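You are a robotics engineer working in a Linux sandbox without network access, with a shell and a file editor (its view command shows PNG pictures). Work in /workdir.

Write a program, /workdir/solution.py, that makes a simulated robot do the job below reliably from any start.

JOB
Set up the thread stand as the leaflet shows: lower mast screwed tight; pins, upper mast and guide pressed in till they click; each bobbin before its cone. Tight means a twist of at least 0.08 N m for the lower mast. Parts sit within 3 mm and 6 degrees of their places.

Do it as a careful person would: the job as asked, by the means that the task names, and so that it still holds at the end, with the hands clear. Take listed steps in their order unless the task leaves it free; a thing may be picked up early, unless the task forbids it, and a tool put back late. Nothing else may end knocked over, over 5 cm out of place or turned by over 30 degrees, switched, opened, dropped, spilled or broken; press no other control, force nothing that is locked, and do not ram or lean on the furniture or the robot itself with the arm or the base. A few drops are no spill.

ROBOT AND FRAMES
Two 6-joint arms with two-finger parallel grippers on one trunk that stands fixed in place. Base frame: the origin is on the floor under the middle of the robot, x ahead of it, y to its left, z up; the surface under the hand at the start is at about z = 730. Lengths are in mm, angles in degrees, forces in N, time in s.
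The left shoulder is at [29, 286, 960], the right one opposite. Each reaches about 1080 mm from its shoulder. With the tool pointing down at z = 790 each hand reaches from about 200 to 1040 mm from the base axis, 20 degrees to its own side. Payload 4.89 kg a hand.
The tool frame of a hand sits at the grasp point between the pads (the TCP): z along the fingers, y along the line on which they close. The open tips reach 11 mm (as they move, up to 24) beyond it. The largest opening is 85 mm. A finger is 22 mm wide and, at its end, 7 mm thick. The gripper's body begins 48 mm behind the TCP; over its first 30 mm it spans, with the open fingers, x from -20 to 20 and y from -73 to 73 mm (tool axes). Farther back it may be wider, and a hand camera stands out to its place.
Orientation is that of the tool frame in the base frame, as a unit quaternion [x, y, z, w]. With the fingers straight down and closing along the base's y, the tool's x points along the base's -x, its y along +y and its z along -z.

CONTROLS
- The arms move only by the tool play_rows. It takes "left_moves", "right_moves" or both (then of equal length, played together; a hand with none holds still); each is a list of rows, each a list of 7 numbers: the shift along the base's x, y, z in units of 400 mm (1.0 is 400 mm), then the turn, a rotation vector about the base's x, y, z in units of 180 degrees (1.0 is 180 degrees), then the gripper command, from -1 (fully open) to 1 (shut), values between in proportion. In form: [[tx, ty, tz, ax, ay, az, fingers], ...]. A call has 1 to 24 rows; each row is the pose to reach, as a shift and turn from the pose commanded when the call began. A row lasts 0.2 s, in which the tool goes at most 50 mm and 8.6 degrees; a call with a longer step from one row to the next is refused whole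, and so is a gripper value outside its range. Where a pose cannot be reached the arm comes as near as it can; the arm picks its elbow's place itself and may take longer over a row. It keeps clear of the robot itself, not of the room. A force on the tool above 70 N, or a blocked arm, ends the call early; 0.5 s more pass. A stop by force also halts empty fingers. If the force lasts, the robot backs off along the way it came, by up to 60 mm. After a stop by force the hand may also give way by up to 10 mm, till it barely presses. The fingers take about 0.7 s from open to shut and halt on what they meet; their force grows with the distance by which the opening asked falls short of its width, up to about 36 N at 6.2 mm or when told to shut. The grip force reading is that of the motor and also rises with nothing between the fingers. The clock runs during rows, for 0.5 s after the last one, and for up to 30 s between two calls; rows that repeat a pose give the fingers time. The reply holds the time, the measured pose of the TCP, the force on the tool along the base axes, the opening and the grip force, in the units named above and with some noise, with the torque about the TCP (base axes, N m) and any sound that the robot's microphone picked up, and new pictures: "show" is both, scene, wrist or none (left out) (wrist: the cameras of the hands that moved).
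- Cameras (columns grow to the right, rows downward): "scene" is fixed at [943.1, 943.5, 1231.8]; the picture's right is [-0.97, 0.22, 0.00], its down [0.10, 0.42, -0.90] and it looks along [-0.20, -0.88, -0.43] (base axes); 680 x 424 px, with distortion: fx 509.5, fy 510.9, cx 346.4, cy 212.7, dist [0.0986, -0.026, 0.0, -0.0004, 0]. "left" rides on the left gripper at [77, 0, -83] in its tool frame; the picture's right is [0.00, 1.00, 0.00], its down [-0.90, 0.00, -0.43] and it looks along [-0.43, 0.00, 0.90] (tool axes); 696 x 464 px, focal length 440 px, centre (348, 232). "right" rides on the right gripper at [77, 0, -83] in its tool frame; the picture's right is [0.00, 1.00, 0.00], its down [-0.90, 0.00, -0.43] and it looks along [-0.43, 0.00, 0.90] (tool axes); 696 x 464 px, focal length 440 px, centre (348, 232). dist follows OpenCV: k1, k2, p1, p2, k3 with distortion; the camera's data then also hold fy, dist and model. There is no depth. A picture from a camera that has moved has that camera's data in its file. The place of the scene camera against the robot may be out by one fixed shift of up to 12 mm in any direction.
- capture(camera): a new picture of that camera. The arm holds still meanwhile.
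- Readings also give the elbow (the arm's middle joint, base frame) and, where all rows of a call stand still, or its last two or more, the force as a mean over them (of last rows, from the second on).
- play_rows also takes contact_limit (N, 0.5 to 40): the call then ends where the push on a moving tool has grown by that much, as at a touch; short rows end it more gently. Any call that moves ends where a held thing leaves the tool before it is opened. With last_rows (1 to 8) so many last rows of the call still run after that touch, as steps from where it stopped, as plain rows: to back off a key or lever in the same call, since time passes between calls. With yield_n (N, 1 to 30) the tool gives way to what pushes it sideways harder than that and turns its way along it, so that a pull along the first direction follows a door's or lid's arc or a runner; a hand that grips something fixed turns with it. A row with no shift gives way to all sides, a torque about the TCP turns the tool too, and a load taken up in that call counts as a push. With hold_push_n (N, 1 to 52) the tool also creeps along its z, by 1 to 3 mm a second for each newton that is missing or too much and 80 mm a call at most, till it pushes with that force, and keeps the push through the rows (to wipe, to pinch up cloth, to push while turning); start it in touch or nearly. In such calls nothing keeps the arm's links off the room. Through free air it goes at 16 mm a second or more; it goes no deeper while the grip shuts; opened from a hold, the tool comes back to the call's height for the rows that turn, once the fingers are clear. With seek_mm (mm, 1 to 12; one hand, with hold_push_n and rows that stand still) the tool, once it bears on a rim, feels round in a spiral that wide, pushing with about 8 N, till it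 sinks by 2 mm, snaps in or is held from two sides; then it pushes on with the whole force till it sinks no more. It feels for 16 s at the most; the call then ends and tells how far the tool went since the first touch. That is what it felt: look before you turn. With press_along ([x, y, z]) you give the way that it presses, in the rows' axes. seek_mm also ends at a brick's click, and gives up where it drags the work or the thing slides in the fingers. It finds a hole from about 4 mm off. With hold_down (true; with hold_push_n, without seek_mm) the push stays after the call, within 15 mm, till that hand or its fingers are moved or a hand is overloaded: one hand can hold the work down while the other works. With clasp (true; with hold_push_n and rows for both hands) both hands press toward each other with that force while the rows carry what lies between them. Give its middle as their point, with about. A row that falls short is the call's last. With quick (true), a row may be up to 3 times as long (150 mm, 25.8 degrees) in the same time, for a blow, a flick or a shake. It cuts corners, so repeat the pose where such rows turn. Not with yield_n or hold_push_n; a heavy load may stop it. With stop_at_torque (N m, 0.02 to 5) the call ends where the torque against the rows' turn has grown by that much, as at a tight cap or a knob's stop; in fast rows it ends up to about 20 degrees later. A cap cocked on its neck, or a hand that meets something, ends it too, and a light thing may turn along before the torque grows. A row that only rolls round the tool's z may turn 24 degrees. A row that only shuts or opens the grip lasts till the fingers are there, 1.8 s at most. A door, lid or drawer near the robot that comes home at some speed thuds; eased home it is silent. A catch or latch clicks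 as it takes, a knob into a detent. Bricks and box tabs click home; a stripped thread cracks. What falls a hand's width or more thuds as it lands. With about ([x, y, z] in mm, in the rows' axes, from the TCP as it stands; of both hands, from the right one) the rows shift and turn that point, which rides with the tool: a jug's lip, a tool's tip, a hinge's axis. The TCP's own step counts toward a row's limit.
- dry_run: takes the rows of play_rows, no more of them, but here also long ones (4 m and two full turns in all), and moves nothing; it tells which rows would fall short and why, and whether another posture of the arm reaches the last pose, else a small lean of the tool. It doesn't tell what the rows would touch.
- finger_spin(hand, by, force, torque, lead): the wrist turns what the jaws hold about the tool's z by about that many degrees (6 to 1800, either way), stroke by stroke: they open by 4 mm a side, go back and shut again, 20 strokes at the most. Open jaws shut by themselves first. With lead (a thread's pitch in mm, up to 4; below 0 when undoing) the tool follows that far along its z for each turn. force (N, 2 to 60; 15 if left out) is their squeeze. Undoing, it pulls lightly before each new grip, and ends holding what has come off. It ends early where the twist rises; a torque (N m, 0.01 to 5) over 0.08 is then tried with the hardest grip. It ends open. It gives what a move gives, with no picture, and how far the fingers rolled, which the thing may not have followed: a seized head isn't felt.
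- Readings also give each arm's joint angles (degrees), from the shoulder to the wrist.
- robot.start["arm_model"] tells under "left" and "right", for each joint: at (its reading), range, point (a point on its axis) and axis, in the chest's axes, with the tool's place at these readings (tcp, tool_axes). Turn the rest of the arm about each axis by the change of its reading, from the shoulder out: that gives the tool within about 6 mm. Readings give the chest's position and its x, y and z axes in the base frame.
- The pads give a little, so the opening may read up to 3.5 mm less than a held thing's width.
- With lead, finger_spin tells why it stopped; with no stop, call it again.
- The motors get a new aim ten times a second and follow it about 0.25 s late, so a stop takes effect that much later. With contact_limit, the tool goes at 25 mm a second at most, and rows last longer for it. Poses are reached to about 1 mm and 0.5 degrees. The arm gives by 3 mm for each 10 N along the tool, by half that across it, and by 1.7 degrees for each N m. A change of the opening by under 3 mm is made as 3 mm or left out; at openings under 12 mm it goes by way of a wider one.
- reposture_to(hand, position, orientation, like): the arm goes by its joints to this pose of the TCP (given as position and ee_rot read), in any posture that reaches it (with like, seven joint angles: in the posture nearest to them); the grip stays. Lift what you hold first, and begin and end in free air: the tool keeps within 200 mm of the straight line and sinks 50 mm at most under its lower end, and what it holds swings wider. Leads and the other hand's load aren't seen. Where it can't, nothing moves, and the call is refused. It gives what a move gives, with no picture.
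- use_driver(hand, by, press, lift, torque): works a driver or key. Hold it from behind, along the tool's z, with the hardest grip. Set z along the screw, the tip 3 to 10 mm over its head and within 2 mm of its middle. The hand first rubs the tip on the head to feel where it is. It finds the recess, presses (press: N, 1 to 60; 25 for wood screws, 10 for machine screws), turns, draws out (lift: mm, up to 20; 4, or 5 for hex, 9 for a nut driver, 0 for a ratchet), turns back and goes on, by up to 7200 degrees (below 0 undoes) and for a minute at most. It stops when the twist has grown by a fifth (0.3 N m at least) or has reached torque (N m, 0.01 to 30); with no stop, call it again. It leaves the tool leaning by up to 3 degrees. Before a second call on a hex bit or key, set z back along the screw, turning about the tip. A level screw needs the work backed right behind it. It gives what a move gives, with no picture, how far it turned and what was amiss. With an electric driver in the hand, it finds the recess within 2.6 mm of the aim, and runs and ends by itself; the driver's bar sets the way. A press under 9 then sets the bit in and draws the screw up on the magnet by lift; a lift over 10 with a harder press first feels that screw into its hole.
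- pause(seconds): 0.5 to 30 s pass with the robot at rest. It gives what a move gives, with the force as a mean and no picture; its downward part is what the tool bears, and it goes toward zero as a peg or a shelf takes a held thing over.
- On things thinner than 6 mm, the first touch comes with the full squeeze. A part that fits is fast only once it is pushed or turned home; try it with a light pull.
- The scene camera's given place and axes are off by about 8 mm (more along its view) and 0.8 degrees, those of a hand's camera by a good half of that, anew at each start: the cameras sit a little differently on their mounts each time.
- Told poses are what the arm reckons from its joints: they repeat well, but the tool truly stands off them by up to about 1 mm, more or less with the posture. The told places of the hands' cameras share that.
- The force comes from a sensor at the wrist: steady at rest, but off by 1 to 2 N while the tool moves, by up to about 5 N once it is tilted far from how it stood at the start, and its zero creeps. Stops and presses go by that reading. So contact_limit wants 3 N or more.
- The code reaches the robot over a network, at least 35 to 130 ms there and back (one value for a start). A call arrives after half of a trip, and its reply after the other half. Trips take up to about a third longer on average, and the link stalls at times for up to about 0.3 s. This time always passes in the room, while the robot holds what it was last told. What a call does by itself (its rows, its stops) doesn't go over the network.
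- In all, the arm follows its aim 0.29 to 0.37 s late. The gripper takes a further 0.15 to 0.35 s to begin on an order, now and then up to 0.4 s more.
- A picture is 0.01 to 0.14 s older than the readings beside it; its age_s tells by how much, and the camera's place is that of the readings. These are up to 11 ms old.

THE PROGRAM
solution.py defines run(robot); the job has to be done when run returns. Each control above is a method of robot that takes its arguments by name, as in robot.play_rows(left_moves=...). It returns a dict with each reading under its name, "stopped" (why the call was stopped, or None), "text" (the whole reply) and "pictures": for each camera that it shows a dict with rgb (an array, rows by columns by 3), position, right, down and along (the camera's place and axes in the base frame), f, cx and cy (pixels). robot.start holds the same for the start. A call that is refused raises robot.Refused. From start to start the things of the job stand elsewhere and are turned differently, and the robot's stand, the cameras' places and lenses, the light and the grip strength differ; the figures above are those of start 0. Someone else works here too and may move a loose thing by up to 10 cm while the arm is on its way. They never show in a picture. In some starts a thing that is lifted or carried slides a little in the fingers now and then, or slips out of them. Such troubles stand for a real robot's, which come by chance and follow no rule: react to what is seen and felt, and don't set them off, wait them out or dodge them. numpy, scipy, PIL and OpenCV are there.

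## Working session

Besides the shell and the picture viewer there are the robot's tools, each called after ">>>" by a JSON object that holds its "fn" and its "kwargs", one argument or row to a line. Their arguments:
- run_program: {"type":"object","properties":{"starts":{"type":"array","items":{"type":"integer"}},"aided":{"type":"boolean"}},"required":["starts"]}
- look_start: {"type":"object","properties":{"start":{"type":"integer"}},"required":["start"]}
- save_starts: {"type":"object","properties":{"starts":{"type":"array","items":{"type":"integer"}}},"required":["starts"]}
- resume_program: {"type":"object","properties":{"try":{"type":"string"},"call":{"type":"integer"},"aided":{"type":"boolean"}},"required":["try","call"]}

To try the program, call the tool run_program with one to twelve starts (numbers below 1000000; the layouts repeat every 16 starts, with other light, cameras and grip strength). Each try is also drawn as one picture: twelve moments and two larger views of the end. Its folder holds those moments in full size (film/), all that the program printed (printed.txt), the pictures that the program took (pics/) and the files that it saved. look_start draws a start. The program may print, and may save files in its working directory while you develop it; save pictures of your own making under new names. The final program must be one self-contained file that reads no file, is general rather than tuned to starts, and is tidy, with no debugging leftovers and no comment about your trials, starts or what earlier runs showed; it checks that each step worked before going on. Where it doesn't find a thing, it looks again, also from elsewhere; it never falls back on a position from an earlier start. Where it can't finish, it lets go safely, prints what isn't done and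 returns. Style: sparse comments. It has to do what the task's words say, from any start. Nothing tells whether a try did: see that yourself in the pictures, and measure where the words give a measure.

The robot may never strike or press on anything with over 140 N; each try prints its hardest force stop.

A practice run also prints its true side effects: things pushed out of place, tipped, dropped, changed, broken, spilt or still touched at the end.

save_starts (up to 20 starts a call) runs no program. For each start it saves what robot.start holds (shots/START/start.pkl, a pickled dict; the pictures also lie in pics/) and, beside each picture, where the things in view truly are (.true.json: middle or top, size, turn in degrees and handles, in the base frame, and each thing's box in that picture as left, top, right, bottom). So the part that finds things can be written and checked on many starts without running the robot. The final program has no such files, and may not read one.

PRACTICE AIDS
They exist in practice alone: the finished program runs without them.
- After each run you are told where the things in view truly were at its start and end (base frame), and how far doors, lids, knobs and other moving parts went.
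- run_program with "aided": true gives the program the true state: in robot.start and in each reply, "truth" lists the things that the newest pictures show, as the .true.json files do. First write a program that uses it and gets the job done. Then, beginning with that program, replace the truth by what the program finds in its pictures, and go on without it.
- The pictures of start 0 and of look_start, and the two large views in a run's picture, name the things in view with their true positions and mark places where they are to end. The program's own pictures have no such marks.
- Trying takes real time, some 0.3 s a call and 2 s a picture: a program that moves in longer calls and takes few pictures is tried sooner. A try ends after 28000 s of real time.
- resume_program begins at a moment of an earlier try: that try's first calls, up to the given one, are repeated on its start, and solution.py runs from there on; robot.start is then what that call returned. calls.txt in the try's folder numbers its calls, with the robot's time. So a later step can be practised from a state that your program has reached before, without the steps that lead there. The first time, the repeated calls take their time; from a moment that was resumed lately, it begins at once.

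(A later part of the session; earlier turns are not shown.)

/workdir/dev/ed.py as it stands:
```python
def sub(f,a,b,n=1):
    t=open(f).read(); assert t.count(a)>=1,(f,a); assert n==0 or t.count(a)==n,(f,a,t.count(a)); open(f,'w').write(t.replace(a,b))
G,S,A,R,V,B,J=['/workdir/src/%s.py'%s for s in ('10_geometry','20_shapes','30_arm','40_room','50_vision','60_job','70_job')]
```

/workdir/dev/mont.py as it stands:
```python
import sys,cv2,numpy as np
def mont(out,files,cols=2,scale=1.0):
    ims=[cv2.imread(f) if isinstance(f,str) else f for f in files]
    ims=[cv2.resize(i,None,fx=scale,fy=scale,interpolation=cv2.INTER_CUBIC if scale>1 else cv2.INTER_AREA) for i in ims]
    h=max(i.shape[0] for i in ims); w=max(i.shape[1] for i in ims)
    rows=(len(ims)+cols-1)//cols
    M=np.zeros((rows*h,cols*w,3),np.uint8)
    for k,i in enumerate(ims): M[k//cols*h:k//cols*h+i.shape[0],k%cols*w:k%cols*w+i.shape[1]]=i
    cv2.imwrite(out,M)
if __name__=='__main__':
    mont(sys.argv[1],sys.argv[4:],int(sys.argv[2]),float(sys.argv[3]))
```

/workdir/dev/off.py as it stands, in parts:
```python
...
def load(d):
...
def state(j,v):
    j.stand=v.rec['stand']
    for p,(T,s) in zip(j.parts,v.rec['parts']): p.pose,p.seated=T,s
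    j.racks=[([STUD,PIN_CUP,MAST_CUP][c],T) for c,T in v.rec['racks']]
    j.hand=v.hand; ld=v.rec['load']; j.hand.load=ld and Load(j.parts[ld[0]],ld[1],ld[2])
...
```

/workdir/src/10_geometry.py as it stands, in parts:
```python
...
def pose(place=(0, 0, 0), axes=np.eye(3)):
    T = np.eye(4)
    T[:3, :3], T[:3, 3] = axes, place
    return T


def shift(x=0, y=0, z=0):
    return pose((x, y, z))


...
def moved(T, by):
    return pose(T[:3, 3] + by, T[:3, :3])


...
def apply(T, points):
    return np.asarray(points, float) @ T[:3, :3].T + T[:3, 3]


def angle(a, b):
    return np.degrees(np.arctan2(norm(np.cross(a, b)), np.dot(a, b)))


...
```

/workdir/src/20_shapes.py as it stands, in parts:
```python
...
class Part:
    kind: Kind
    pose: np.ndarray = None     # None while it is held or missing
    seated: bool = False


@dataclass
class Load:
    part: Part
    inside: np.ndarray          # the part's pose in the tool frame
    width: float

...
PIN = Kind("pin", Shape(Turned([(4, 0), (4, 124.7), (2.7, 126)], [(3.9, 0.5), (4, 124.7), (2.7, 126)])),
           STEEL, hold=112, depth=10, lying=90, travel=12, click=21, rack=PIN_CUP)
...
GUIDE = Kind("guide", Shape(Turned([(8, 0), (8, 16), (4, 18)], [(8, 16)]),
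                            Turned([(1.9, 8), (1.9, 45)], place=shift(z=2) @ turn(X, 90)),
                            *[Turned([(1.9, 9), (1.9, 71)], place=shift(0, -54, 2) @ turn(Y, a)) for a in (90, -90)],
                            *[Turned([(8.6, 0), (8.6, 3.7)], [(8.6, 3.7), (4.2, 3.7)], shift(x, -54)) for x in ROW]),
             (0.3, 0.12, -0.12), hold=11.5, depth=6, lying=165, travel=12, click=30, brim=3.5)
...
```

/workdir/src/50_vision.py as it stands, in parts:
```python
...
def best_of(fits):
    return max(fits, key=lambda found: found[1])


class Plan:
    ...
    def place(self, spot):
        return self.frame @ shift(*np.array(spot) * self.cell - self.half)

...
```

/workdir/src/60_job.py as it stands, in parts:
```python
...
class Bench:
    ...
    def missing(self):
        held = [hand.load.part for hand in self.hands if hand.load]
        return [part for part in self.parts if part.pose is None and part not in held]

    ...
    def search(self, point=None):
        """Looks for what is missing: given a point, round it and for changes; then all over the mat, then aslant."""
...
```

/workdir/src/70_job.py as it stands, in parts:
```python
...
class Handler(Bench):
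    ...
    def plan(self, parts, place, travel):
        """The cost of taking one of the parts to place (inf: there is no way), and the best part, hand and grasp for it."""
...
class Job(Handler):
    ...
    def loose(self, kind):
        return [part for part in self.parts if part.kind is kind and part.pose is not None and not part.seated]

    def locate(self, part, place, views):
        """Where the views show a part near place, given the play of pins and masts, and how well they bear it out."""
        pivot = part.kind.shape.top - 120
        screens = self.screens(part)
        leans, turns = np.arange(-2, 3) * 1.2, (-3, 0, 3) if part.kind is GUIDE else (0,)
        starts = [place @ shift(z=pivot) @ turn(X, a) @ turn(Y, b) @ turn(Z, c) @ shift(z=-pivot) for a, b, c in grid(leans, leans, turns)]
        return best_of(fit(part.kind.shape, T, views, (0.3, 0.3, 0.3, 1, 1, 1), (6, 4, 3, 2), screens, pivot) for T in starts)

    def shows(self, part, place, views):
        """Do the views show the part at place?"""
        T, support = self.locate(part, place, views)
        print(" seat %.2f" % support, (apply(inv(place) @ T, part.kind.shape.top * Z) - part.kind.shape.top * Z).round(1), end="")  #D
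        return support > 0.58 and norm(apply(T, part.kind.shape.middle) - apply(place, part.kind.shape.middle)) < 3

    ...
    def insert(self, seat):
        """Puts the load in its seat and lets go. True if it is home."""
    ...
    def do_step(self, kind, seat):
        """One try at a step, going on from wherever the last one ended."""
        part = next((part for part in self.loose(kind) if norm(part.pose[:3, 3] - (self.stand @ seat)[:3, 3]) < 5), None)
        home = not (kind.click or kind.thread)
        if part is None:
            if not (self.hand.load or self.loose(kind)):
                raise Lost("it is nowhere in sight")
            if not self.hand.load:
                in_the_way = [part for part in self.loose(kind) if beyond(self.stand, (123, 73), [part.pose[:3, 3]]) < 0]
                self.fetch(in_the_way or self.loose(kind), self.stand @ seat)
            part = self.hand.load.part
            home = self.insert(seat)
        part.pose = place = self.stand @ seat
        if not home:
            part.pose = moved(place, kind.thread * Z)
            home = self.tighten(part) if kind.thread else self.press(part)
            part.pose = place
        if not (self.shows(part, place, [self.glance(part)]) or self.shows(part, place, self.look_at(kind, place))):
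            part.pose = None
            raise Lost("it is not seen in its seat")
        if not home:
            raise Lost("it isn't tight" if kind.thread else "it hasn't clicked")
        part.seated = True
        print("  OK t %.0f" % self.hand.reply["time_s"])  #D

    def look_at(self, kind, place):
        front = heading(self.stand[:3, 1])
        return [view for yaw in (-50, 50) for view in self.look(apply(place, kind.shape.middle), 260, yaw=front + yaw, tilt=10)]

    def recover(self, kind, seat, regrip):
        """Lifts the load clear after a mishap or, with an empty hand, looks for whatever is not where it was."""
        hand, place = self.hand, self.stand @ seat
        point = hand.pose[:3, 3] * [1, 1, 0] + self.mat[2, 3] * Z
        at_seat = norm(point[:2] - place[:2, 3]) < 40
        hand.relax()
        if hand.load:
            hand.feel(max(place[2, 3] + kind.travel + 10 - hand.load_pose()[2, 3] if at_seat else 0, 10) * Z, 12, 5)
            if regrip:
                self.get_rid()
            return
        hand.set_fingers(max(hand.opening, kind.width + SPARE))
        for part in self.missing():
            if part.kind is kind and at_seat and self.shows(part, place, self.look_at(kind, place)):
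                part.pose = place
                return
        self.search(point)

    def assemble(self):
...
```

```bash
cd /workdir && cat src/50_vision.py; cat dev/slip.py dev/rec.py dev/sum.py
```

```text
# ---------------------------------------------------------------- seeing

class View:
    def __init__(self, picture, hand):
        self.picture, self.hand, self.opening = picture, hand, hand.opening
        axes = Rotation.from_matrix(np.c_[picture["right"], picture["down"], picture["along"]]).as_matrix()
        self.told = pose(picture["position"], axes)
        self.tool = self.told @ inv(CAMERA)
        self.lens = np.array([[picture["f"], 0, picture["cx"]], [0, picture["f"], picture["cy"]], [0, 0, 1]])
        self.maps, self.changes = {}, None

    @property
    def camera(self):
        return self.told @ self.hand.mount

    def project(self, points):
        camera = self.camera
        q = (points - camera[:3, 3]) @ camera[:3, :3]
        return np.clip(q[..., :2] / np.maximum(q[..., 2:], 1), -1.5, 1.5) * self.lens[0, 0] + self.lens[:2, 2]

    def homography(self, plane):
        return self.lens @ (inv(self.camera) @ plane)[:3, [0, 1, 3]]

    def compare(self, earlier, plane):
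        """Makes changes: this view with all blanked out that an earlier one from the same place showed too."""
        now, warp = self.map("tone"), self.homography(plane) @ inv(earlier.homography(plane))
        before, seen = (cv2.warpPerspective(earlier.map(name), warp, now.shape[1::-1]) for name in ("tone", "open"))
        seen *= self.map("open")
        before *= np.median(now[seen > 0.9] / before[seen > 0.9], 0)
        self.changes = View(self.picture, self.hand)
        self.changes.maps = {"open": seen, "tone": now - np.clip(now, cv2.erode(before, None), cv2.dilate(before, None))}

    def map(self, name):
        if name not in self.maps:
            self.maps[name] = self.unhidden(name == "around load") if name in ("open", "around load") else self.filtered(name)
        return self.maps[name]

    def read(self, name, pixels):
        flat = np.float32(pixels).reshape(-1, pixels.shape[-2], 2)
        values = cv2.remap(self.map(name), flat, None, cv2.INTER_LINEAR)
        return values.reshape(pixels.shape[:-1] + values.shape[2:])

    def sees(self, points):
        return self.read("open", self.project(points)) > 0.9

    def colour(self, points):
        r, g, b = np.log(self.read("tone", self.project(points)) ** 2 + 2).T
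        return np.median([g, r - g, b - g], 1)

    def unhidden(self, holding):
        """1 where the fingers don't hide the scene."""
        mask = np.zeros(self.picture["rgb"].shape[:2], np.float32)
        mask[4:-4, 4:-4] = 1
        y, z = self.opening / 2, fingertip(self.opening)
        back = 6 if holding else -12
        for block in (grid([back, 12], [y - 0.5, y + 14], [z + 1, z - 50]),
                      grid([back, 14], [y + 6, y + 36], [z - 38, z - 60]),
                      np.r_[grid([back * 1.7, 20], [y + 14], [z - 34]), grid([back * 1.7, 20], [y / 2 + 4], [-60])]):
            for side in (-1, 1):
                corners = self.project(apply(self.tool, block * [1, side, 1]))
                cv2.fillConvexPoly(mask, cv2.convexHull(np.int32(corners)), 0)
        return mask

    def filtered(self, name):
        rgb = cv2.GaussianBlur(np.float32(self.picture["rgb"]), (0, 0), 0.7)
        if name == "tone":
            return np.sqrt(rgb + 4)
        if name == "gilt":
            return cv2.morphologyEx((rgb[..., 0] + rgb[..., 1]) / 2 - rgb[..., 2], cv2.MORPH_TOPHAT, np.ones((11, 11))) / 40
        r, _, b = cv2.split(np.log(rgb + 6))
        lit = np.clip((b - np.median(b) + 0.3) / 0.5, 0, 1)
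        warm, cool = np.percentile((b - r)[lit > 0.5], (25, 96))
        return lit * np.clip((b - r - warm) / max(cool - warm, 0.3), 0, 1)


def match_edges(view, shape, T, reach, held, screens):
    """Looks across each edge of the shape at pose T for the picture's edge (for the gilding: its line).
    Returns the points, the pixels a millimetre's move of each would make, the misses in pixels and the strengths."""
    camera = view.camera
    points, ways = shape.outline(apply(inv(T), camera[:3, 3]))
    points, ways = apply(T, points), ways @ T[:3, :3].T
    pixels = view.project(points)
    keep = (view.read("around load" if held else "open", pixels) > 0.9) & in_sight(points, camera[:3, 3], screens)
    points, ways, pixels = points[keep], ways[keep], pixels[keep]
    if not len(points):
        return points, points, np.zeros(0), np.zeros(0)
    along = unit(view.project(points + 0.1 * ways) - pixels)
    across = along[:, ::-1] * [1, -1]
    offsets = np.arange(-reach - 1, reach + 1.1, 0.5)
    probes = pixels[:, None] + offsets[:, None] * across[:, None]
    if shape is BASE_GILDING:
        signal = sum(view.read("gilt", probes + d * along[:, None]) for d in (-1, 0, 1)) / 3
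        signal = (signal[:, :-2] + signal[:, 1:-1] + signal[:, 2:]) / 3
    elif shape is MAT_EDGES:
        blue = view.read("blue", probes)
        signal = 8 * abs(blue[:, 2:] - blue[:, :-2])
    else:
        tone = sum(view.read("tone", probes + d * along[:, None]) for d in (-1, 0, 1)) / 3
        signal = norm(tone[:, 2:] - tone[:, :-2], axis=2) / 0.6
    if isinstance(shape, Band):
        radius = across * view.lens[0, 0] * shape.radius / norm(points - camera[:3, 3], axis=1, keepdims=True)
        gleam = view.project(points + shape.radius / 2 * Z) - pixels
        left, *middle, right = (view.read("tone", probes[:, 1:-1] + (gleam + f * radius)[:, None]).sum(2)
                                for f in (-1.3, -0.5, -0.25, 0, 0.25, 0.5, 1.3))
        band = np.maximum(np.mean(middle, 0) - (left + right) / 2 - abs(left - right) / 4, 0) / 2
        signal = np.where(abs(ways @ T[:3, 2:3]) > 0.9, band, signal)
    before, middle, after, offsets = signal[:, :-2], signal[:, 1:-1], signal[:, 2:], offsets[2:-2]
    peaks = np.where((middle >= before) & (middle > after), middle / (middle + 1), 0)
    pick = np.arange(len(points)), np.argmax(peaks * np.exp(-0.5 * (offsets / reach) ** 2), 1)
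    bow = np.maximum(2 * middle[pick] - before[pick] - after[pick], 1e-6)
    miss = offsets[pick[1]] + np.clip(0.25 * (after[pick] - before[pick]) / bow, -0.25, 0.25)
    pull = np.stack([np.sum((view.project(points + 0.1 * d) - pixels) * across, 1) for d in (X, Y, Z)], 1) / 0.1
    return points, pull, miss, np.minimum(2 * peaks[pick], 1)


def fit(shape, T, views, leeway, reaches=(5, 4, 3, 2, 2), screens=(), pivot=0, held=False, hand=None):
    """Draws the shape from pose T onto the views' edges. leeway: how far it may be off along and about x, y, z (of the
    tool if held, else of the base frame), turning at the height pivot. With a hand, its camera's mount is fitted too.
    Returns the pose and the share of its edges that the pictures bear out."""
    frame = views[0].tool[:3, :3] if held else np.eye(3)
    spread = np.r_[leeway[:3], np.radians(leeway[3:])]
    prior = np.zeros((12, 12))
    prior[:6, :6] = np.kron(np.eye(2), frame.T) / spread[:, None]
    prior[6:, 6:] = np.diag(np.repeat([1 / 5, 1 / 0.01] if hand else [1e4, 1e4], 3))
    start = now = T @ shift(z=pivot)
    for reach in reaches:
        rows, misses, strengths = [], [], []
        for view in views:
            points, pull, miss, strength = match_edges(view, shape, now @ shift(z=-pivot), reach, held, screens)
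            axes, eye = view.camera[:3, :3], view.camera[:3, 3]
            rows.append(np.c_[pull, np.cross(points - now[:3, 3], pull), -pull @ axes, -np.cross(points - eye, pull) @ axes])
            misses.append(miss)
            strengths.append(strength)
        if sum(map(len, rows)) < 12:
            return T, 0
        rows, misses, strengths = np.vstack(rows), np.concatenate(misses), np.concatenate(strengths)
        back = prior @ np.r_[twist_between(now, start), twist_between(hand.mount, np.eye(4)) if hand else np.zeros(6)]
        step = np.zeros(12)
        for slack in (reach, reach / 2, reach / 4, reach / 4):
            weights = strengths / (1 + ((misses - rows @ step) / slack) ** 2) / 2
            step = np.linalg.solve(rows.T * weights @ rows + prior.T @ prior, rows.T * weights @ misses + prior.T @ back)
        now = twisted(now, step[:6])
        if hand:
            hand.mount = hand.mount @ twisted(np.eye(4), step[6:])
    return now @ shift(z=-pivot), np.mean(strengths * np.exp(-0.5 * (misses - rows @ step) ** 2))


def best_of(fits):
    return max(fits, key=lambda found: found[1])


class Plan:
    """The views drawn onto level planes over a frame, in square cells; rows run along its y."""
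    PAD = 80

    def __init__(self, views, frame, half, cell):
        self.views, self.frame, self.half, self.cell = views, frame, np.array(half), cell
        self.size = tuple(int(2 * h / cell) + 1 for h in half)
        self.slices = {}

    def place(self, spot):
        return self.frame @ shift(*np.array(spot) * self.cell - self.half)

    def draw(self, view, name, height=0):
        warp = view.homography(self.place((0, 0)) @ shift(z=height)) * [self.cell, self.cell, 1]
        return cv2.warpPerspective(view.map(name), warp, self.size, flags=cv2.INTER_LINEAR | cv2.WARP_INVERSE_MAP)

    def match(self, name, level, pattern, reach, yaws):
        """Slides and turns pattern(x, y) over the mean of a map, less level. Returns the best pose."""
        seen = [self.draw(view, "open") for view in self.views]
        plan = sum(s * (np.minimum(self.draw(v, name), 1) - level) for s, v in zip(seen, self.views)) / np.maximum(sum(seen), 1)
        x, y = np.meshgrid(*[np.arange(-(reach // self.cell), reach // self.cell + 1) * self.cell] * 2)
        found = []
        for yaw in yaws:
            c, s = turn(Z, yaw)[:2, 0]
            match = cv2.filter2D(plan, -1, np.float32(pattern(c * x + s * y, c * y - s * x)), borderType=cv2.BORDER_CONSTANT)
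            found.append((match.max(), cv2.minMaxLoc(match)[3], yaw))
        _, spot, yaw = max(found)
        return self.place(spot) @ turn(Z, yaw)

    def edges(self, height):
        """The edges on which the views agree at this height, as vectors of twice the gradient's angle."""
        if height not in self.slices:
            total, count = 0, 0.5
            for view in self.views:
                seen, tone = cv2.erode(self.draw(view, "open", height), None), self.draw(view, "tone", height)
                gx, gy = cv2.Sobel(tone, -1, 1, 0, scale=1 / 8), cv2.Sobel(tone, -1, 0, 1, scale=1 / 8)
                a, b = (gx * gx - gy * gy) @ np.ones(3, np.float32), (gx * gy) @ np.full(3, 2, np.float32)
                total, count = total + np.array([a, b]) * (seen / (cv2.magnitude(a, b) + 0.2)), count + seen
            self.slices[height] = np.pad(total / count, ((0, 0), (self.PAD,) * 2, (self.PAD,) * 2))
        return self.slices[height]

    def points(self):
        return apply(self.frame, grid(*(np.arange(n) * self.cell - h for n, h in zip(self.size, self.half)), [0]))

    def candidates(self, shape, rests, allowed, count):
        """The poses, each one of the rests slid over the plan, at which the shape's outline from above fits best."""
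        best, which = np.zeros(self.size[::-1], np.float32), np.zeros(self.size[::-1], int)
        for k, rest in enumerate(rests):
            score = np.zeros_like(best)
            points, ways = shape.outline(apply(inv(rest), 3000 * Z))
            points, ways = apply(rest, points), ways @ rest[:3, :3].T
            level = abs(ways[:, 2]) < 0.75
            for (x, y, z), way in zip(points[level], ways[level]):
                i, j = self.PAD + round(y / self.cell), self.PAD + round(x / self.cell)
                a, b = self.edges(4 * round(z / 4))[:, i:i + self.size[1], j:j + self.size[0]]
                twice = 2 * np.arctan2(way[1], way[0])
                cv2.scaleAdd(a, -np.cos(twice) / level.sum(), score, score)
                cv2.scaleAdd(b, -np.sin(twice) / level.sum(), score, score)
            which[score > best], best = k, np.maximum(score, best)
        best *= allowed.reshape(self.size).T
        peaks = np.argwhere((best == cv2.dilate(best, np.ones((11, 11)))) & (best > 0.08))
        peaks = peaks[np.argsort(-best[tuple(peaks.T)])][:count]
        return [self.place((j, i)) @ rests[which[i, j]] for i, j in peaks]


def facing_robot(T):
    """T or T turned half round, whichever has its y point away from the robot."""
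    return T if T[:2, 1] @ T[:2, 3] > 0 else T @ turn(Z, 180)


def find_mat(views):
    def pattern(x, y):
        beyond = np.maximum(abs(x) - 422, abs(y) - 157)
        inside, around = beyond < 0, (beyond > 0) & (beyond < 40)
        return inside / inside.sum() - around / around.sum()

    plan = Plan(views, shift(630, 0, TABLE_Z + MAT_HEIGHT), (560, 1100), 10)
    return facing_robot(plan.match("blue", 0.3, pattern, 540, range(0, 180, 2)))


def find_base(view, mat):
    def pattern(x, y):
        off = np.min([abs(np.maximum(abs(x) - 117.5, abs(y) - 67.5))] + [abs(np.hypot(x - u, y) - 8.25) for u in ROW], 0)
        line, halo = np.exp(-(off / 2.5) ** 2), np.exp(-(off / 9) ** 2)
        return line / line.sum() - halo / halo.sum()

    base = Plan([view], mat @ shift(z=BASE_HEIGHT), (330, 250), 2).match("gilt", 0, pattern, 150, range(-90, 90, 2))
    return fit(BASE_GILDING, base, [view], (10, 10, 10, 1, 1, 3), (8, 6, 4, 3, 2))


def resting(shape, tilt, yaw_step, ground):
    """Poses of a shape with this tilt that touch the height ground, its middle over the origin."""
    T = turn(X, tilt) @ shift(*-shape.middle)
    lowest = min(apply(T @ p.place, np.c_[0 * p.radii, side * p.radii, p.heights])[:, 2].min() for p in shape.pieces for side in (-1, 1))
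    return [turn(Z, yaw) @ moved(T, (ground - lowest) * Z) for yaw in range(0, 360, yaw_step)]


def best_views(kind, T, views, screens=(), share=0.55):
    """The nearest six of the views that show at least this share of a part."""
    body = apply(T, kind.shape.balls[:, :3])
    showing = [view for view in views if view.sees(body).mean() > share
               and np.mean(view.sees(body) & in_sight(body, view.camera[:3, 3], screens)) > share]
    return sorted(showing, key=lambda view: norm(view.camera[:3, 3] - T[:3, 3]))[:6]


def colour_match(kind, T, views, bare):
    """How well the colour at T, against that of the nearest bare points of the mat, suits this kind: 1 if none suits better."""
    bare = bare[np.argsort(norm(bare - T[:3, 3], axis=1))]
    body, colours = apply(T, kind.shape.balls[:, :3]), []
    for view in views:
        own, around = (view.colour(np.vstack([points[view.sees(points)][:300], T[:3, 3]])) for points in (body, bare))
        colours.append(own - around)
    known = [kind.colour] + [other.colour for other, _ in STEPS]
    misfit = np.sum(((np.median(colours, 0) - known) / [0.8, 0.4, 0.5]) ** 2, 1)
    return np.exp(0.25 * (misfit.min() - misfit[0]))



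# ---- dev tail: lets some parts fall on their way, to practise the recovery
_DR={}
TRIES=6
_ins=Job.insert
def _ins2(j,seat):
    hand=j.hand
    if not _DR:
        rng=np.random.default_rng(int(j.robot.start['pictures']['left']['rgb'].sum())); _DR['rng']=rng
        _DR['steps']={int(rng.choice(s)) for s in DROPS}; print('DROPS',_DR['steps'])
    if j.done in _DR['steps']:
        _DR['steps'].discard(j.done); rng=_DR['rng']; load=hand.load; place=j.stand@seat; travel=load.part.kind.travel
        tool=j.tool_at(place,travel)
        poses=route(hand,j.sighting(moved(tool,(travel+10)*Z),place[:3,3]+travel*Z),j.ground()+j.obstacles(hand),0)
        far=[norm(T[:3,3]-hand.aim[:3,3]) for T in poses]
        n=int(np.searchsorted(np.maximum.accumulate(far),rng.uniform(*FAR)))+1
        hand.play(poses[:min(n,len(poses)-2)])
        print(' DROP',load.part.kind.name,apply(inv(j.mat),hand.load_pose()[:3,3]).round())
        hand.set_fingers(load.width+10); hand.play([hand.aim]*2)
        raise Lost('dropped on purpose')
    return _ins(j,seat)
Job.insert=_ins2
_asm=Job.assemble
def _asm2(j):
    while j.done<18:
        try: _asm(j)
        except Lost as e:
            print('SKIP',e)
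            if j.done in (0,1,2,3,16,17): raise
            if j.hand.load: j.get_rid()
            kind=STEPS[j.done][0]; p=min((p for p in j.parts if p.kind is kind and not p.seated),key=lambda p:p.pose is not None)
            p.seated=True
            if p.pose is None: p.pose=j.mat@shift(0,0,-300)
Job.assemble=_asm2
DROPS=[(0,1,2,3),(7,8,9),(16,17)]
FAR=(20,200)


# ---- dev tail: records calls
import pickle as _pk, time as _time
np.set_printoptions(suppress=True)
class _Rec:
    def __init__(s,r): s._r=r; s.start=r.start; s.Refused=r.Refused; s.log=[]
    def __getattr__(s,n):
        f=getattr(s._r,n)
        def g(**k):
            out=f(**k); s.log.append((n,k,out))
            for l in out.get('text','').splitlines():
                if l.startswith('heard') and 'snap' not in l: print('  !!',len(s.log),l)
            st=out.get('stopped')
            if st and 'as much as was asked' not in st and 'bears again' not in st and n!='finger_spin': print('  !!',len(s.log),st[:200])
            return out
        return g
_run=run
_snap=Hand.snap
_VIEWS=[]
def _snap2(self):
    before=self.pose; v=_snap(self); j=_JOB[0]
    _VIEWS.append(dict(call=len(self.robot.log),side=self.side,picture=v.picture,opening=v.opening,aim=before,truth=self.robot.log[-1][2].get('truth'),stand=j.stand,
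        parts=[(p.pose,p.seated) for p in j.parts],racks=[([STUD,PIN_CUP,MAST_CUP].index(s),T) for s,T in j.racks],load=self.load and (j.parts.index(self.load.part),self.load.inside,self.load.width)))
    if j.hand.calibrated: print(' [v%d c%d]'%(len(_VIEWS)-1,len(self.robot.log)),end='')
    return v
Hand.snap=_snap2
_JOB=[]
_cmp=View.compare
def _cmp2(v,first,plane): _VIEWS[-1]['first']=_JOB[0].first_views.index(first); return _cmp(v,first,plane)
View.compare=_cmp2
_spot=Job.spot
def _spot2(j,views,least=0.66):
    j.debug=[]; miss=j.missing(); _SPOTS.append(dict(view=len(_VIEWS),n=len(views),least=least,parts=[(p.pose,p.seated) for p in j.parts],misses=list(j.misses),stand=j.stand)); _spot(j,views,least)
    for name,s,n,T in sorted(j.debug,key=lambda d:-d[2])[:2]: print('   lying',name,'%.2f new %.2f'%(s,n),apply(inv(j.mat),T[:3,3]).round(),round(angle(T[:3,2],Z)))
    tr={(t['name'],*t['centre']):t for v in _VIEWS[-len(views):] for t in v['truth'] or []} if views and j.hand.reply['time_s']>100 else {}
    for p in miss:
        if p.pose is not None and tr:
            c=apply(p.pose,p.kind.shape.top/2*Z); t=min(tr.values(),key=lambda t:norm(t['centre']-c)); print('   TRUTH',t['name'],(t['centre']-c).round(1),t.get('tilt'))
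Job.spot=_spot2
_SPOTS=[]
_init=Job.__init__
def _init2(self,r): _JOB.append(self); _init(self,r)
Job.__init__=_init2
_STATES=[]
_FIRST=[]
_do=Job.do_step
def _do2(j,kind,seat):
    if not _STATES or sum(s for _,s in _STATES[-1]["parts"])<j.done:
        _STATES.append(dict(call=len(j.robot.log),side=j.hand.side,stand=j.stand,parts=[(p.pose,p.seated) for p in j.parts],racks=[([STUD,PIN_CUP,MAST_CUP].index(s),T) for s,T in j.racks],mat=j.mat,
            mounts={h.side:h.mount for h in j.hands},cal={h.side:h.calibrated for h in j.hands},fingers={h.side:h.fingers for h in j.hands}))
    return _do(j,kind,seat)
Job.do_step=_do2
def run(robot):
    r=_Rec(robot); t=_time.time()
    try: _run(r)
    finally:
        j=_JOB[0]
        log=[(n,k,{a:b for a,b in o.items() if a!='pictures'}) for n,k,o in r.log]
        _pk.dump(dict(spots=_SPOTS,first=_FIRST,states=_STATES,views=_VIEWS,log=log,start=robot.start,mounts={h.side:h.mount for h in j.hands},mat=j.mat,stand=j.stand),open('rec.pkl','wb'))
        print('real %.0f s, cpu %.0f s'%(_time.time()-t,_time.process_time()))
import sys,re
for d in sys.argv[1:]:
    t=open(d+'/printed.txt').read(); print('==',d)
    f=lambda p:[float(x) for x in re.findall(p,t)]
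    g=lambda x:('%g'%x).replace('0.','.',1) if 0<abs(x)<1 else '%g'%x
    for name,p in (('close',r'close (\d\S+)'),('hand',r' hand (\d\S+)'),('stand',r'stand (\d[\d.]+)'),('lean',r'lean (\d\S+)'),('seat',r' seat (\d\S+)')):
        x=sorted(f(p)); print(' ',name,' '.join(map(g,x[:4])),'..',g(x[len(x)//2]) if x else '',end=';')
    print()
    N=lambda s:sum(float(x)**2 for x in s.split()[:2])**.5
    print('  leans',' '.join(g(round(N(s),1)) for s in re.findall(r'lean \S+ \[(.*?)\]',t)),' seats',' '.join(g(round(N(s),1)) for s in re.findall(r' seat \d\S+ \[(.*?)\]',t)))
    print('  sunk',' | '.join(' '.join(re.findall(r'sunk (\S+)',l)) for l in t.splitlines() if 'sunk' in l))
    print('  left',' '.join(map(g,f(r' left (-?\d+\.\d)'))))
    print('  tilt',' '.join(a[0]+b for a,b in re.findall(r'(left|right) cost \S+ tilt (\S+)',t)),' grip',sorted(set(re.findall(r'(\d+)N',t))),'t',re.findall(r'OK t (\d+)',t)[-1:])
    for l in t.splitlines():
        if re.search(r'SLID',l): print('   ',re.search(r'\[v\d+ c\d+\] hand [^S]*SLID',l).group(0))
        if re.search(r'PRESS|ROOM|TRUTH|DROP|SKIP|lying|!!|: |spot|Error|real |calib|Not done',l): print('   ',re.sub(r'( ?\[v\d+ c\d+\]){2,}',lambda m:' ..'+m.group(1),l)[-250:])
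```

```bash
cd /workdir && cat > /tmp/e.py <<'EOF'
import sys; sys.path.insert(0,'dev')
from ed import *
sub(J,'''    def locate(self, part, place, views):
        """Where the views show a part near place, given the play of pins and masts, and how well they bear it out."""
        pivot = part.kind.shape.top - 120
        screens = self.screens(part)
        leans, turns = np.arange(-2, 3) * 1.2, (-3, 0, 3) if part.kind is GUIDE else (0,)
''','''    def locate(self, part, place, views, play=2.4):
        """Where the views show a part near place, given the play of pins and masts, and how well they bear it out."""
        pivot = part.kind.shape.top - 120
        screens = self.screens(part)
        leans, turns = np.arange(-play, play + 0.1, 1.2), (-3, 0, 3) if part.kind is GUIDE else (0,)
''')
sub(J,'''        part = next((part for part in self.loose(kind) if norm(part.pose[:3, 3] - (self.stand @ seat)[:3, 3]) < 5), None)
        home = not (kind.click or kind.thread)
''','''        part = next((part for part in self.loose(kind) if part.is_at(self.stand @ seat)), None)
        home = any(hand.clicked for hand in self.hands) if kind.click else not kind.thread
''')
sub(J,'''        part.seated = True
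        print("  OK''','''        part.seated = True
        for hand in self.hands:
            hand.clicked = False
        print("  OK''')
sub(J,'''        for part in self.missing():
            if part.kind is kind and at_seat and self.shows(part, place, self.look_at(kind, place)):
                part.pose = place
                return
        self.search(point)
''','''        for part in [part for part in self.missing() if part.kind is kind and at_seat][:1]:
            views = self.look_at(kind, place)
            T, support = best_of(self.locate(part, moved(place, rise * Z), views, 4.8) for rise in (0, 4, 8))
            print("  AT SEAT %.2f" % support, (T[:3, 3] - place[:3, 3]).round(1), round(angle(T[:3, 2], Z), 1))  #D
            if support > 0.58:
                part.pose = T
                return
        self.search(point)
''')
sub(S,'''    seated: bool = False

''','''    seated: bool = False

    def is_at(self, place):
        """Is it at place, or short of it only by what a push or screwing will make up?"""
        off = apply(self.pose, self.kind.shape.middle) - apply(place, self.kind.shape.middle)
        return norm(off[:2]) < 2.5 and abs(off[2]) < (9 if self.kind.click or self.kind.thread else 3)

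''')
EOF
python3 /tmp/e.py && sed -i 's/PRESS|ROOM|TRUTH/PRESS|ASIDE|SHOVE|AT SEAT|TRUTH/' dev/sum.py && cat dev/off.py && ls runs | tail -12 && python3 dev/sum.py runs/032*116* | cut -c1-260
```

```text
import sys,glob,pickle,json,os,time
sys.path.insert(0,'/workdir/dev')
from mont import mont
exec(compile(''.join(open(f).read() for f in sorted(glob.glob('/workdir/src/*.py'))),'sol','exec'))
np.set_printoptions(precision=2,suppress=True,linewidth=170)
class Rb: pass
def load(d):
    r=pickle.load(open(d+'/rec.pkl','rb')); rb=Rb(); rb.start=r['start']; j=Job(rb); j.mat=r['mat']; j.stand=r['stand']; H={h.side:h for h in j.hands}
    for h in j.hands: h.mount=r['mounts'][h.side]
    V=[]
    for v in r['views']:
        H[v['side']].opening=v['opening']; w=View(v['picture'],H[v['side']]); w.rec=v; V.append(w)
    for w in V:
        if 'first' in w.rec and not r.get('first'): w.compare(V[w.rec['first']],j.mat)
    last=[o for n,k,o in r['log'] if 'left_position' in o][-1]
    for h in j.hands: h.note(last)
    return j,V,r
def desc(T,side='left'):
    s,ro,*_=posture(side,T[None]); return f"{T[:3,3].round()} yaw {heading(-T[:3,0]):.0f} tilt {np.degrees(np.arcsin(-T[2,0])):.0f} strain {s[0]:.2f} roll {ro[0]:.0f}"
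def draw(view,shape,T,im=None,col=(0,0,255),k=1):
    if im is None: im=cv2.resize(view.picture['rgb'][...,::-1],None,fx=k,fy=k,interpolation=cv2.INTER_CUBIC)
    p,_=shape.outline(apply(inv(T),view.camera[:3,3])); px=(view.project(apply(T,p))+.5)*k-.5
    for x,y in px: cv2.circle(im,(int(round(x)),int(round(y))),1 if k>1 else 0,col,-1)
    return im
def crop(view,point,half=40,k=4,shapes=()):
    im=cv2.resize(view.picture['rgb'][...,::-1],None,fx=k,fy=k,interpolation=cv2.INTER_CUBIC)
    for s,T,c in shapes: draw(view,s,T,im,c,k)
    c=(view.project(np.array(point,float))+.5)*k
    return cv2.getRectSubPix(im,(2*half*k,2*half*k),(float(c[0]),float(c[1])))
def recal(j,V):
    h=V[0].hand
    j.stand,_=fit(BASE_GILDING,j.stand,V,(10,10,5,.05,.05,2),(4,3,2,2),hand=h)
    j.mat=j.stand@shift(0,25,-16)
def truth(start):
    d='/workdir/shots/%d/pics/'%(start%16); seen={}
    for c in ('scene','left','right'):
        for t in json.load(open(d+'000_%s.true.json'%c))['things']: seen[(t['name'],*t['centre'])]=t
    return list(seen.values())
RECS=[d for d in sorted(glob.glob('/workdir/runs/010*'))+sorted(glob.glob('/workdir/runs/008*')) if '47' not in d]
def num(d): return int(d.split('start')[-1])
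def ladder(v,T,r,zs,point,half=39,k=8,rings=()):
    im=cv2.resize(v.picture['rgb'][...,::-1],None,fx=k,fy=k,interpolation=cv2.INTER_CUBIC)
    eye=apply(inv(T),v.camera[:3,3]); near=unit(eye*[1,1,0])
    for z in zs:
        x,y=(v.project(apply(T,z*Z+r*near))+.5)*k-.5
        cv2.circle(im,(int(x),int(y)),2,(0,0,255),-1); cv2.putText(im,str(z),(int(x)+8,int(y)+4),0,.4,(0,255,0),1)
    for rr,z in rings:
        for x,y in (v.project(apply(T,z*Z+rr*SPINS[:,:3,0]))+.5)*k-.5: cv2.circle(im,(int(x),int(y)),1,(255,255,0),-1)
    c=(v.project(np.array(point,float))+.5)*k
    return cv2.getRectSubPix(im,(2*half*k,2*half*k),(float(c[0]),float(c[1])))
def state(j,v):
    j.stand=v.rec['stand']
    for p,(T,s) in zip(j.parts,v.rec['parts']): p.pose,p.seated=T,s
    j.racks=[([STUD,PIN_CUP,MAST_CUP][c],T) for c,T in v.rec['racks']]
    j.hand=v.hand; ld=v.rec['load']; j.hand.load=ld and Load(j.parts[ld[0]],ld[1],ld[2])
def sheet(name,ims,cols):
    ims=ims+[np.zeros_like(ims[0])]*(-len(ims)%cols)
    cv2.imwrite('/workdir/pics/'+name,np.vstack([np.hstack(ims[i:i+cols]) for i in range(0,len(ims),cols)]))
031_start114
031_start115
031_start116
031_start117
031_start119
031_start120
032_start114
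032_start115
032_start116
032_start117
032_start119
032_start120
== runs/032_start116
  close .83 .83 .86 .86 .. .86;  hand .42 .61 .63 .77 .. .79;  stand .63 .93 .94 .94 .. .94;  lean  .. ;  seat .45 .83 .86 .. .83;
  leans   seats .9 5.4 6.1
  sunk 8.0 | 4.3 | -6.2 -6.2 -6.1 -5.8 -5.9 -5.8 -6.1 -6.0 -6.1 -6.3 -5.7 -6.1 -6.0 -6.0 -6.2 -5.7 | 8.4 | -7.2 -7.0 -6.9 -7.2 -7.0 -7.3 -7.3 -7.1 -7.0 -7.0 -7.1 -7.2 -6.9 -7.2 -7.0 -7.1 | -6.6 -6.6 -6.4 -6.8 -6.6 -6.7 -6.5 -6.6 -6.7 -6.7 -6.5 -6.7 -6.5 -6.5 -
  left 4.1 7.7 -.3 .3
  tilt l0 l0 l-75 l0 l0  grip ['27', '28'] t ['239']
    calib left 14 0.9 [374.2 600.1 754.4] -90.04
      spot cone holder 0.71 [-236. -141.   17.] 0
       lying cream bobbin 0.56 new 0.00 [-406. -140.   10.] 91
       lying cream bobbin 0.80 new 0.00 [421. -24.   9.] 90
     .. [v21 c46]  spot red cone 0.91 [284. 254.  51.] 0
       TRUTH red thread cone [ 0.5  0.5 -0.4] 0
     [v23 c53]DROPS {16, 1, 7}
     [v28 c79] DROP pin [-79. -16.  28.]
    pin: dropped on purpose
     .. [v30 c87] seat 0.45 [-0.6 -5.4 -0.3] .. [v33 c93]   lying pin 0.64 new 0.00 [-83. 167.   2.] 90
       lying pin 0.70 new 0.00 [ 2. 44.  8.] 92
     .. [v47 c123]  spot pin 0.89 [-153.    7.   14.] 101
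       lying pin 0.81 new 0.81 [-88. -15.  27.] 101
       lying pin 0.79 new 0.80 [-205.   24.    4.] 79
       TRUTH spool pin [ 0.5 -1.3  0.6] 100
     .. [v50 c134] hand 0.85 0.85 [-0.1  0.8  0. ] 0.1   stand 0.63/0.86 [-0.  -0.9  0. ]  sunk 4.3 [-0.4  0.1]  left 7.7 [-0.9, 2.9, -2.8]  !! 137 stopped in row 13 (left hand): the held thing left the tool; the commanded pose is now the measured one
    pin: it slipped out of the fingers
     .. [v52 c143] seat 0.83 [ 4.2  4.4 -0.2] .. [v55 c149]   lying pin 0.56 new 0.00 [-120.  -78.   -0.] 85
       lying pin 0.72 new 0.00 [  1. 166.   5.] 91
     .. [v69 c179]   lying pin 0.72 new 0.35 [-300. -163.   -4.] 90
       lying pin 0.71 new 0.35 [-298. -161.    5.] 93
     .. [v77 c195]   lying pin 0.70 new 0.36 [-132. -161.    2.] 93
       lying pin 0.67 new 0.34 [-300. -161.    3.] 93
     .. [v85 c211]   lying pin 0.69 new 0.35 [-298. -162.   -0.] 91
       lying pin 0.68 new 0.34 [-299. -162.   -0.] 91
    -1.2]  sunk -6.1 [1.5 0.9]  sunk -6.0 [-1.2  1.2]  sunk -6.1 [ 1.1 -1.3]  sunk -6.3 [0.4 2.4]  sunk -5.7 [-1.4 -1.1]  sunk -6.1 [ 1.1 -0.5]  sunk -6.0 [-0.3  3.1]  sunk -6.0 [-0.4 -2.8]  sunk -6.2 [1.4 1.5]  sunk -5.7 [-2.2  1. ]pin: it doesn't go in
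    [v89 c255] hand 0.42 0.70 [-0.1 -0.   0.5] -6.1 SLID
    1.  -1.6]  sunk -7.3 [2.2 1.6]  sunk -7.1 [-0.3  0.8]  sunk -7.0 [ 0.7 -1.6]  sunk -7.0 [1.6 2.6]  sunk -7.1 [-0.  -0.3]  sunk -7.2 [ 1. -1.]  sunk -6.9 [0.6 3.3]  sunk -7.2 [ 0.3 -2.9]  sunk -7.0 [1.7 1.2]  sunk -7.1 [-0.9  0.7]pin: it doesn't go in
    0.6 -1.8]  sunk -6.5 [1.1 1.4]  sunk -6.6 [0.3 1.6]  sunk -6.7 [ 0.5 -2.3]  sunk -6.7 [1.8 2.7]  sunk -6.5 [-0.2 -0.4]  sunk -6.7 [ 1.6 -1.4]  sunk -6.5 [0.9 2.7]  sunk -6.5 [-0.1 -2.4]  sunk -6.8 [2.2 2.2]  sunk -6.5 [-0.8  0.6]pin: it doesn't go in
    [v95 c341] hand 0.63 0.81 [ 0.4 -0.   1.2] -0.1 SLID
    0.1 -1.9]  sunk -5.4 [2. 1.]  sunk -5.2 [-0.   1.5]  sunk -5.4 [ 1.1 -2. ]  sunk -5.6 [1.6 3.6]  sunk -5.5 [-0.1 -0.5]  sunk -5.7 [ 2.4 -1.1]  sunk -5.4 [0.3 3.4]  sunk -5.6 [ 0.6 -3. ]  sunk -5.5 [2.2 2.8]  sunk -5.5 [-0.4  0.1]pin: it doesn't go in
    SKIP the pin could not be fitted
    Stopped: the pin could not be fitted. Not done: pin, pin, pin, cone holder, cone holder, cone holder, red cone, cream cone, teal cone, cap, cap, cap, red bobbin, cream bobbin, teal bobbin, upper mast, guide
    [v96 c376] hand 0.61 0.78 [-0.4 -0.   2.7] 0.2 SLID
     [v96 c376] hand 0.61 0.78 [-0.4 -0.   2.7] 0.2 SLID  sunk 0.7 [-0.6  0.3]  sunk -0.0 [0.2 0.7]  sunk 7.4 [-1.1 -0.2]  left 0.3 [0.1, 0.5, 0.7]real 1582 s, cpu 257 s
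```

```bash
cd /workdir && export OMP_NUM_THREADS=1 && cat > /tmp/t.py <<'EOF'
from off import *
j,V,r=load('runs/032_start116')
state(j,V[52]); j.hand.load=None
part=[p for p in j.missing() if p.kind is PIN][0]
place=j.stand@shift(-80,0,-12)
t=time.time()
T,s=best_of(j.locate(part,moved(place,rise*Z),V[51:53],4.8) for rise in (0,4,8))
print(s,(T[:3,3]-place[:3,3]),angle(T[:3,2],Z),time.time()-t)
part.pose=T; print(part.is_at(place))
print([t for t in V[52].rec['truth'] if 'pin' in t['name']], apply(T,63*Z))
print(j.plan([part],place,12))
# an empty seat must not show a pin
for v in (29,):
    state(j,V[30]); j.hand.load=None
    part=[p for p in j.missing() if p.kind is PIN][0]
    T,s=best_of(j.locate(part,moved(place,rise*Z),V[29:31],4.8) for rise in (0,4,8)); print('empty',s)
EOF
PYTHONPATH=dev python3 /tmp/t.py; cat dev/mock.py | tail -25; cat dev/det.py
```

```text
Job.check_load=lambda j,v:None
Job.base_in_view=Job.check_stand=Job.shows=lambda *a:True
Job.lean=lambda *a:np.zeros(3)
Job.calibrate=lambda j,v:setattr(j.hand,'calibrated',True)
_feel=Hand.feel
def _feel2(h,by,force,*a,**k):
    if force==4 and abs(norm(by)-9)<1e-6:
        f=np.linspace(0,1,19); g=clearance(h.balls(np.array([moved(h.aim,x*by) for x in f])),h.job.ground()); by=by*f[max(np.sum(g>0)-1,0)]
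    return _feel(h,by,force,*a,**k)
Hand.feel=_feel2
TRIES=2
Job.search=Job.review=Job.find_stand=lambda *a:None
def make(n):
    l=L[n]; j=Job(Fake(pickle.load(open('/workdir/shots/%d/start.pkl'%n,'rb')))); j.mat,j.stand=l['mat'],l['stand']; j.racks=[([STUD,PIN_CUP,MAST_CUP][c],T) for c,T in l['racks']]
    for p,T in zip(j.parts,l['parts']): p.pose=T
    for h in j.hands: h.job=j
    return j
if __name__=='__main__':
  for n in map(int,sys.argv[1:]):
    j=make(n); o=io.StringIO(); t=time.process_time()
    with contextlib.redirect_stdout(o):
        try: j.use(j.hands[0]); j.assemble(); j.withdraw()
        except Lost as e: print('FAILED:',e)
    o=o.getvalue()
    print(n,'t%.0f cpu%.0f'%(j.robot.t,time.process_time()-t),' '.join(a[0]+b+('!%s'%c if float(c)>4 else '') for a,c,b in re.findall(r'(left|right) cost (\S+) tilt (\S+)',o)),sorted(set(re.findall(r'[a-zA-Z ]+: .*',o))))
exec(open('/workdir/dev/sets.py').read())
"""detection against the true places"""
k,n=map(int,sys.argv[1:3])
for name in list(SETS)[k::n]:
    j,V,true=get(name); j.hand.reply['time_s']=0
    if true is None: continue
    t=time.time(); j.spot(V); out=[]
    if true:
        tr=truth(num(name)); b=[t for t in tr if 'base' in t['name']][0]; off=np.r_[b['centre'][:2],754.7]-j.stand[:3,3]
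        for p in j.parts:
            if p.pose is not None:
                key={'pin':'spool pin','cap':'spool cap','lower mast':'lower','upper mast':'upper'}.get(p.kind.name) or p.kind.name.replace(' cone',' thread cone').replace(' bobbin',' wound bobbin')
                c=apply(p.pose,p.kind.shape.top/2*Z)+off
                d=[np.array(t['centre'])-c for t in tr if key in t['name']]
                if d and p.kind is not GUIDE:
                    d=min(d,key=norm)
                    if norm(d)>2.2: out.append('%s %s %.0f'%(p.kind.name,d.round(1),angle(p.pose[:3,2],Z)))
    print(name,'%.0fs'%(time.time()-t),[p.kind.name for p in j.missing()],out,flush=True)
import resource; print(resource.getrusage(0).ru_maxrss/1024)Traceback (most recent call last):
  File "/tmp/t.py", line 1, in <module>
    from off import *
  File "/workdir/dev/off.py", line 3, in <module>
    from mont import mont
  File "/workdir/dev/mont.py", line 1, in <module>
    import sys,cv2,numpy as np
ModuleNotFoundError: No module named 'cv2'
```

```bash
cd /workdir && export OMP_NUM_THREADS=1 && sed -i '1s/.*/exec(open("\/workdir\/dev\/off.py").read())/' /tmp/t.py && python3 /tmp/t.py
```

```text
0.8330392514944666 [-0.08  0.43 -0.01] 2.9992442387771603 5.1701929569244385
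False
[{'name': 'spool pin', 'centre': [515.0, 905.0, 802.0], 'size': [8.0, 8.0, 126.0], 'yaw': -90.0, 'tilt': 0, 'foot_top_z': [739.0, 865.0]}, {'name': 'spool pin', 'centre': [515.0, 850.0, 802.0], 'size': [8.0, 8.0, 126.0], 'yaw': -90.0, 'tilt': 0, 'foot_top_z': [739.0, 865.0]}, {'name': 'spool pin', 'centre': [377.0, 678.0, 806.0], 'size': [8.0, 8.0, 126.0], 'yaw': 150.0, 'tilt': 3, 'foot_top_z': [743.0, 869.0]}] [376.34 677.28 805.16]
(np.float64(0.1), (Part(kind=Kind(name='pin', shape=<__main__.Shape object at 0x7f30fad2f850>, colour=(0, 0.15, -0.12), hold=112, depth=10, lying=90, travel=12, click=21, rack=<__main__.Shape object at 0x7f30fad36490>, thread=0, brim=0), pose=array([[ -0.  ,   1.  ,   0.04, 373.97],
       [ -1.  ,  -0.  ,  -0.04, 679.57],
       [ -0.04,  -0.04,   1.  , 742.24],
       [  0.  ,   0.  ,   0.  ,   1.  ]]), seated=False), <__main__.Hand object at 0x7f30fad90d70>, array([[ -1.  ,   0.  ,   0.  ,  -0.  ],
       [  0.  ,   1.  ,   0.  ,   0.  ],
       [ -0.  ,   0.  ,  -1.  , 125.97],
       [  0.  ,   0.  ,   0.  ,   1.  ]])))
empty 0.4926605949317648
```

```bash
cd /workdir && export OMP_NUM_THREADS=1 && (python3 dev/det.py 0 2 > /tmp/d0.txt 2>&1 & python3 dev/det.py 1 2 > /tmp/d1.txt 2>&1; wait); cat /tmp/d0.txt /tmp/d1.txt | cut -c1-220
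```

```text
  spot cream cone 0.68 [-280. -116.   59.] 0
010_start32 37s [] []
010_start35 19s [] []
010_start38 15s [] []
  spot cream cone 0.72 [-294.   37.   59.] 0
010_start42 34s [] []
010_start44 35s [] []
  spot cream cone 0.72 [ -43. -158.   59.] 0
015_start1 31s [] []
017_start49 20s [] []
018_start56 16s [] []
021_start29 32s [] []
026_start64 16s [] []
026_start69 15s [] []
026_start74 16s [] []
631.984375
010_start34 15s [] []
010_start37 16s [] []
010_start40 14s [] []
010_start43 33s [] []
011_start0 15s [] []
016_start13 28s [] []
018_start54 26s [] []
021_start20 17s [] ['red cone [ 2.2 -3.7 -0.7] 0']
021_start31 46s [] []
026_start66 16s [] []
  spot cream bobbin 0.72 [97. 81.  5.] 0
026_start72 50s [] []
638.9140625
```

```bash
cd /workdir && export OMP_NUM_THREADS=1 && cat > /tmp/t.py <<'EOF'
import pickle
r=pickle.load(open('runs/032_start116/rec.pkl','rb'))
for i in range(134,139):
    n,k,o=r['log'][i]; print(i+1,n,{a:b for a,b in k.items() if 'moves' not in a}); print('   ',[l for l in o['text'].splitlines() if l.startswith(('heard','stopped','left_pos','left_ft','left_open'))])
for i,v in enumerate(r['views']):
    if i>50 and i%6==0: print(i,[(t['centre'],t['tilt'],t['foot_top_z']) for t in v['truth'] if t['name']=='spool pin' and abs(t['centre'][0]-377)<10])
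EOF
python3 /tmp/t.py; python3 dev/mock.py 3 13
```

```text
135 play_rows {}
    ['left_position: [353.4, 691.1, 808.2]', 'left_ft_force: [-0.7, 3.6, -1.1]', 'left_ft_torque: [-0.17, -0.04, -0.37]', 'left_opening: 7.6']
136 play_rows {'contact_limit': 6}
    ['left_position: [353.0, 691.7, 797.5]', 'left_ft_force: [-0.9, 2.9, -2.8]', 'left_ft_torque: [-0.09, 0.08, -0.29]', 'left_opening: 7.6', "stopped in row 8 (left hand): the force on the tool changed by as much as was asked; the commanded pose now lies on the row's line, as far along as the tool got"]
137 play_rows {'contact_limit': 21}
    ['left_position: [352.9, 692.6, 782.5]', 'left_ft_force: [-3.1, 3.0, 1.5]', 'left_ft_torque: [-0.08, -0.02, -0.19]', 'left_opening: 0.0', 'heard: snap', 'stopped in row 13 (left hand): the held thing left the tool; the commanded pose is now the measured one']
138 play_rows {}
    ['left_position: [353.0, 692.6, 782.3]', 'left_ft_force: [-0.6, 2.6, -0.2]', 'left_ft_torque: [-0.08, 0.04, -0.26]', 'left_opening: 24.0']
139 play_rows {}
    ['left_position: [346.2, 708.9, 945.0]', 'left_ft_force: [0.0, 0.1, -1.0]', 'left_ft_torque: [-0.02, 0.04, 0.0]', 'left_opening: 24.0']
54 [([377.0, 678.0, 806.0], 3, [743.0, 869.0])]
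60 [([377.0, 678.0, 806.0], 3, [743.0, 869.0])]
66 [([377.0, 678.0, 806.0], 3, [743.0, 869.0])]
72 [([377.0, 678.0, 806.0], 3, [743.0, 869.0])]
78 [([377.0, 678.0, 806.0], 3, [743.0, 869.0])]
84 [([377.0, 678.0, 806.0], 3, [743.0, 869.0])]
90 [([371.0, 682.0, 806.0], 4, [743.0, 869.0])]
96 []
3 t493 cpu16 l10 l30 l30 l40 l30 l30 l30 l10 l10 l10 l0 l0 l10 l20 l20 l10 l10 l0 []
13 t574 cpu19 l10 l30 l30 l40 l30 l-30 l30 r-75 r10 r0 r40 r10 r0 r0 r20 l10 l10 l10 l0 []
```

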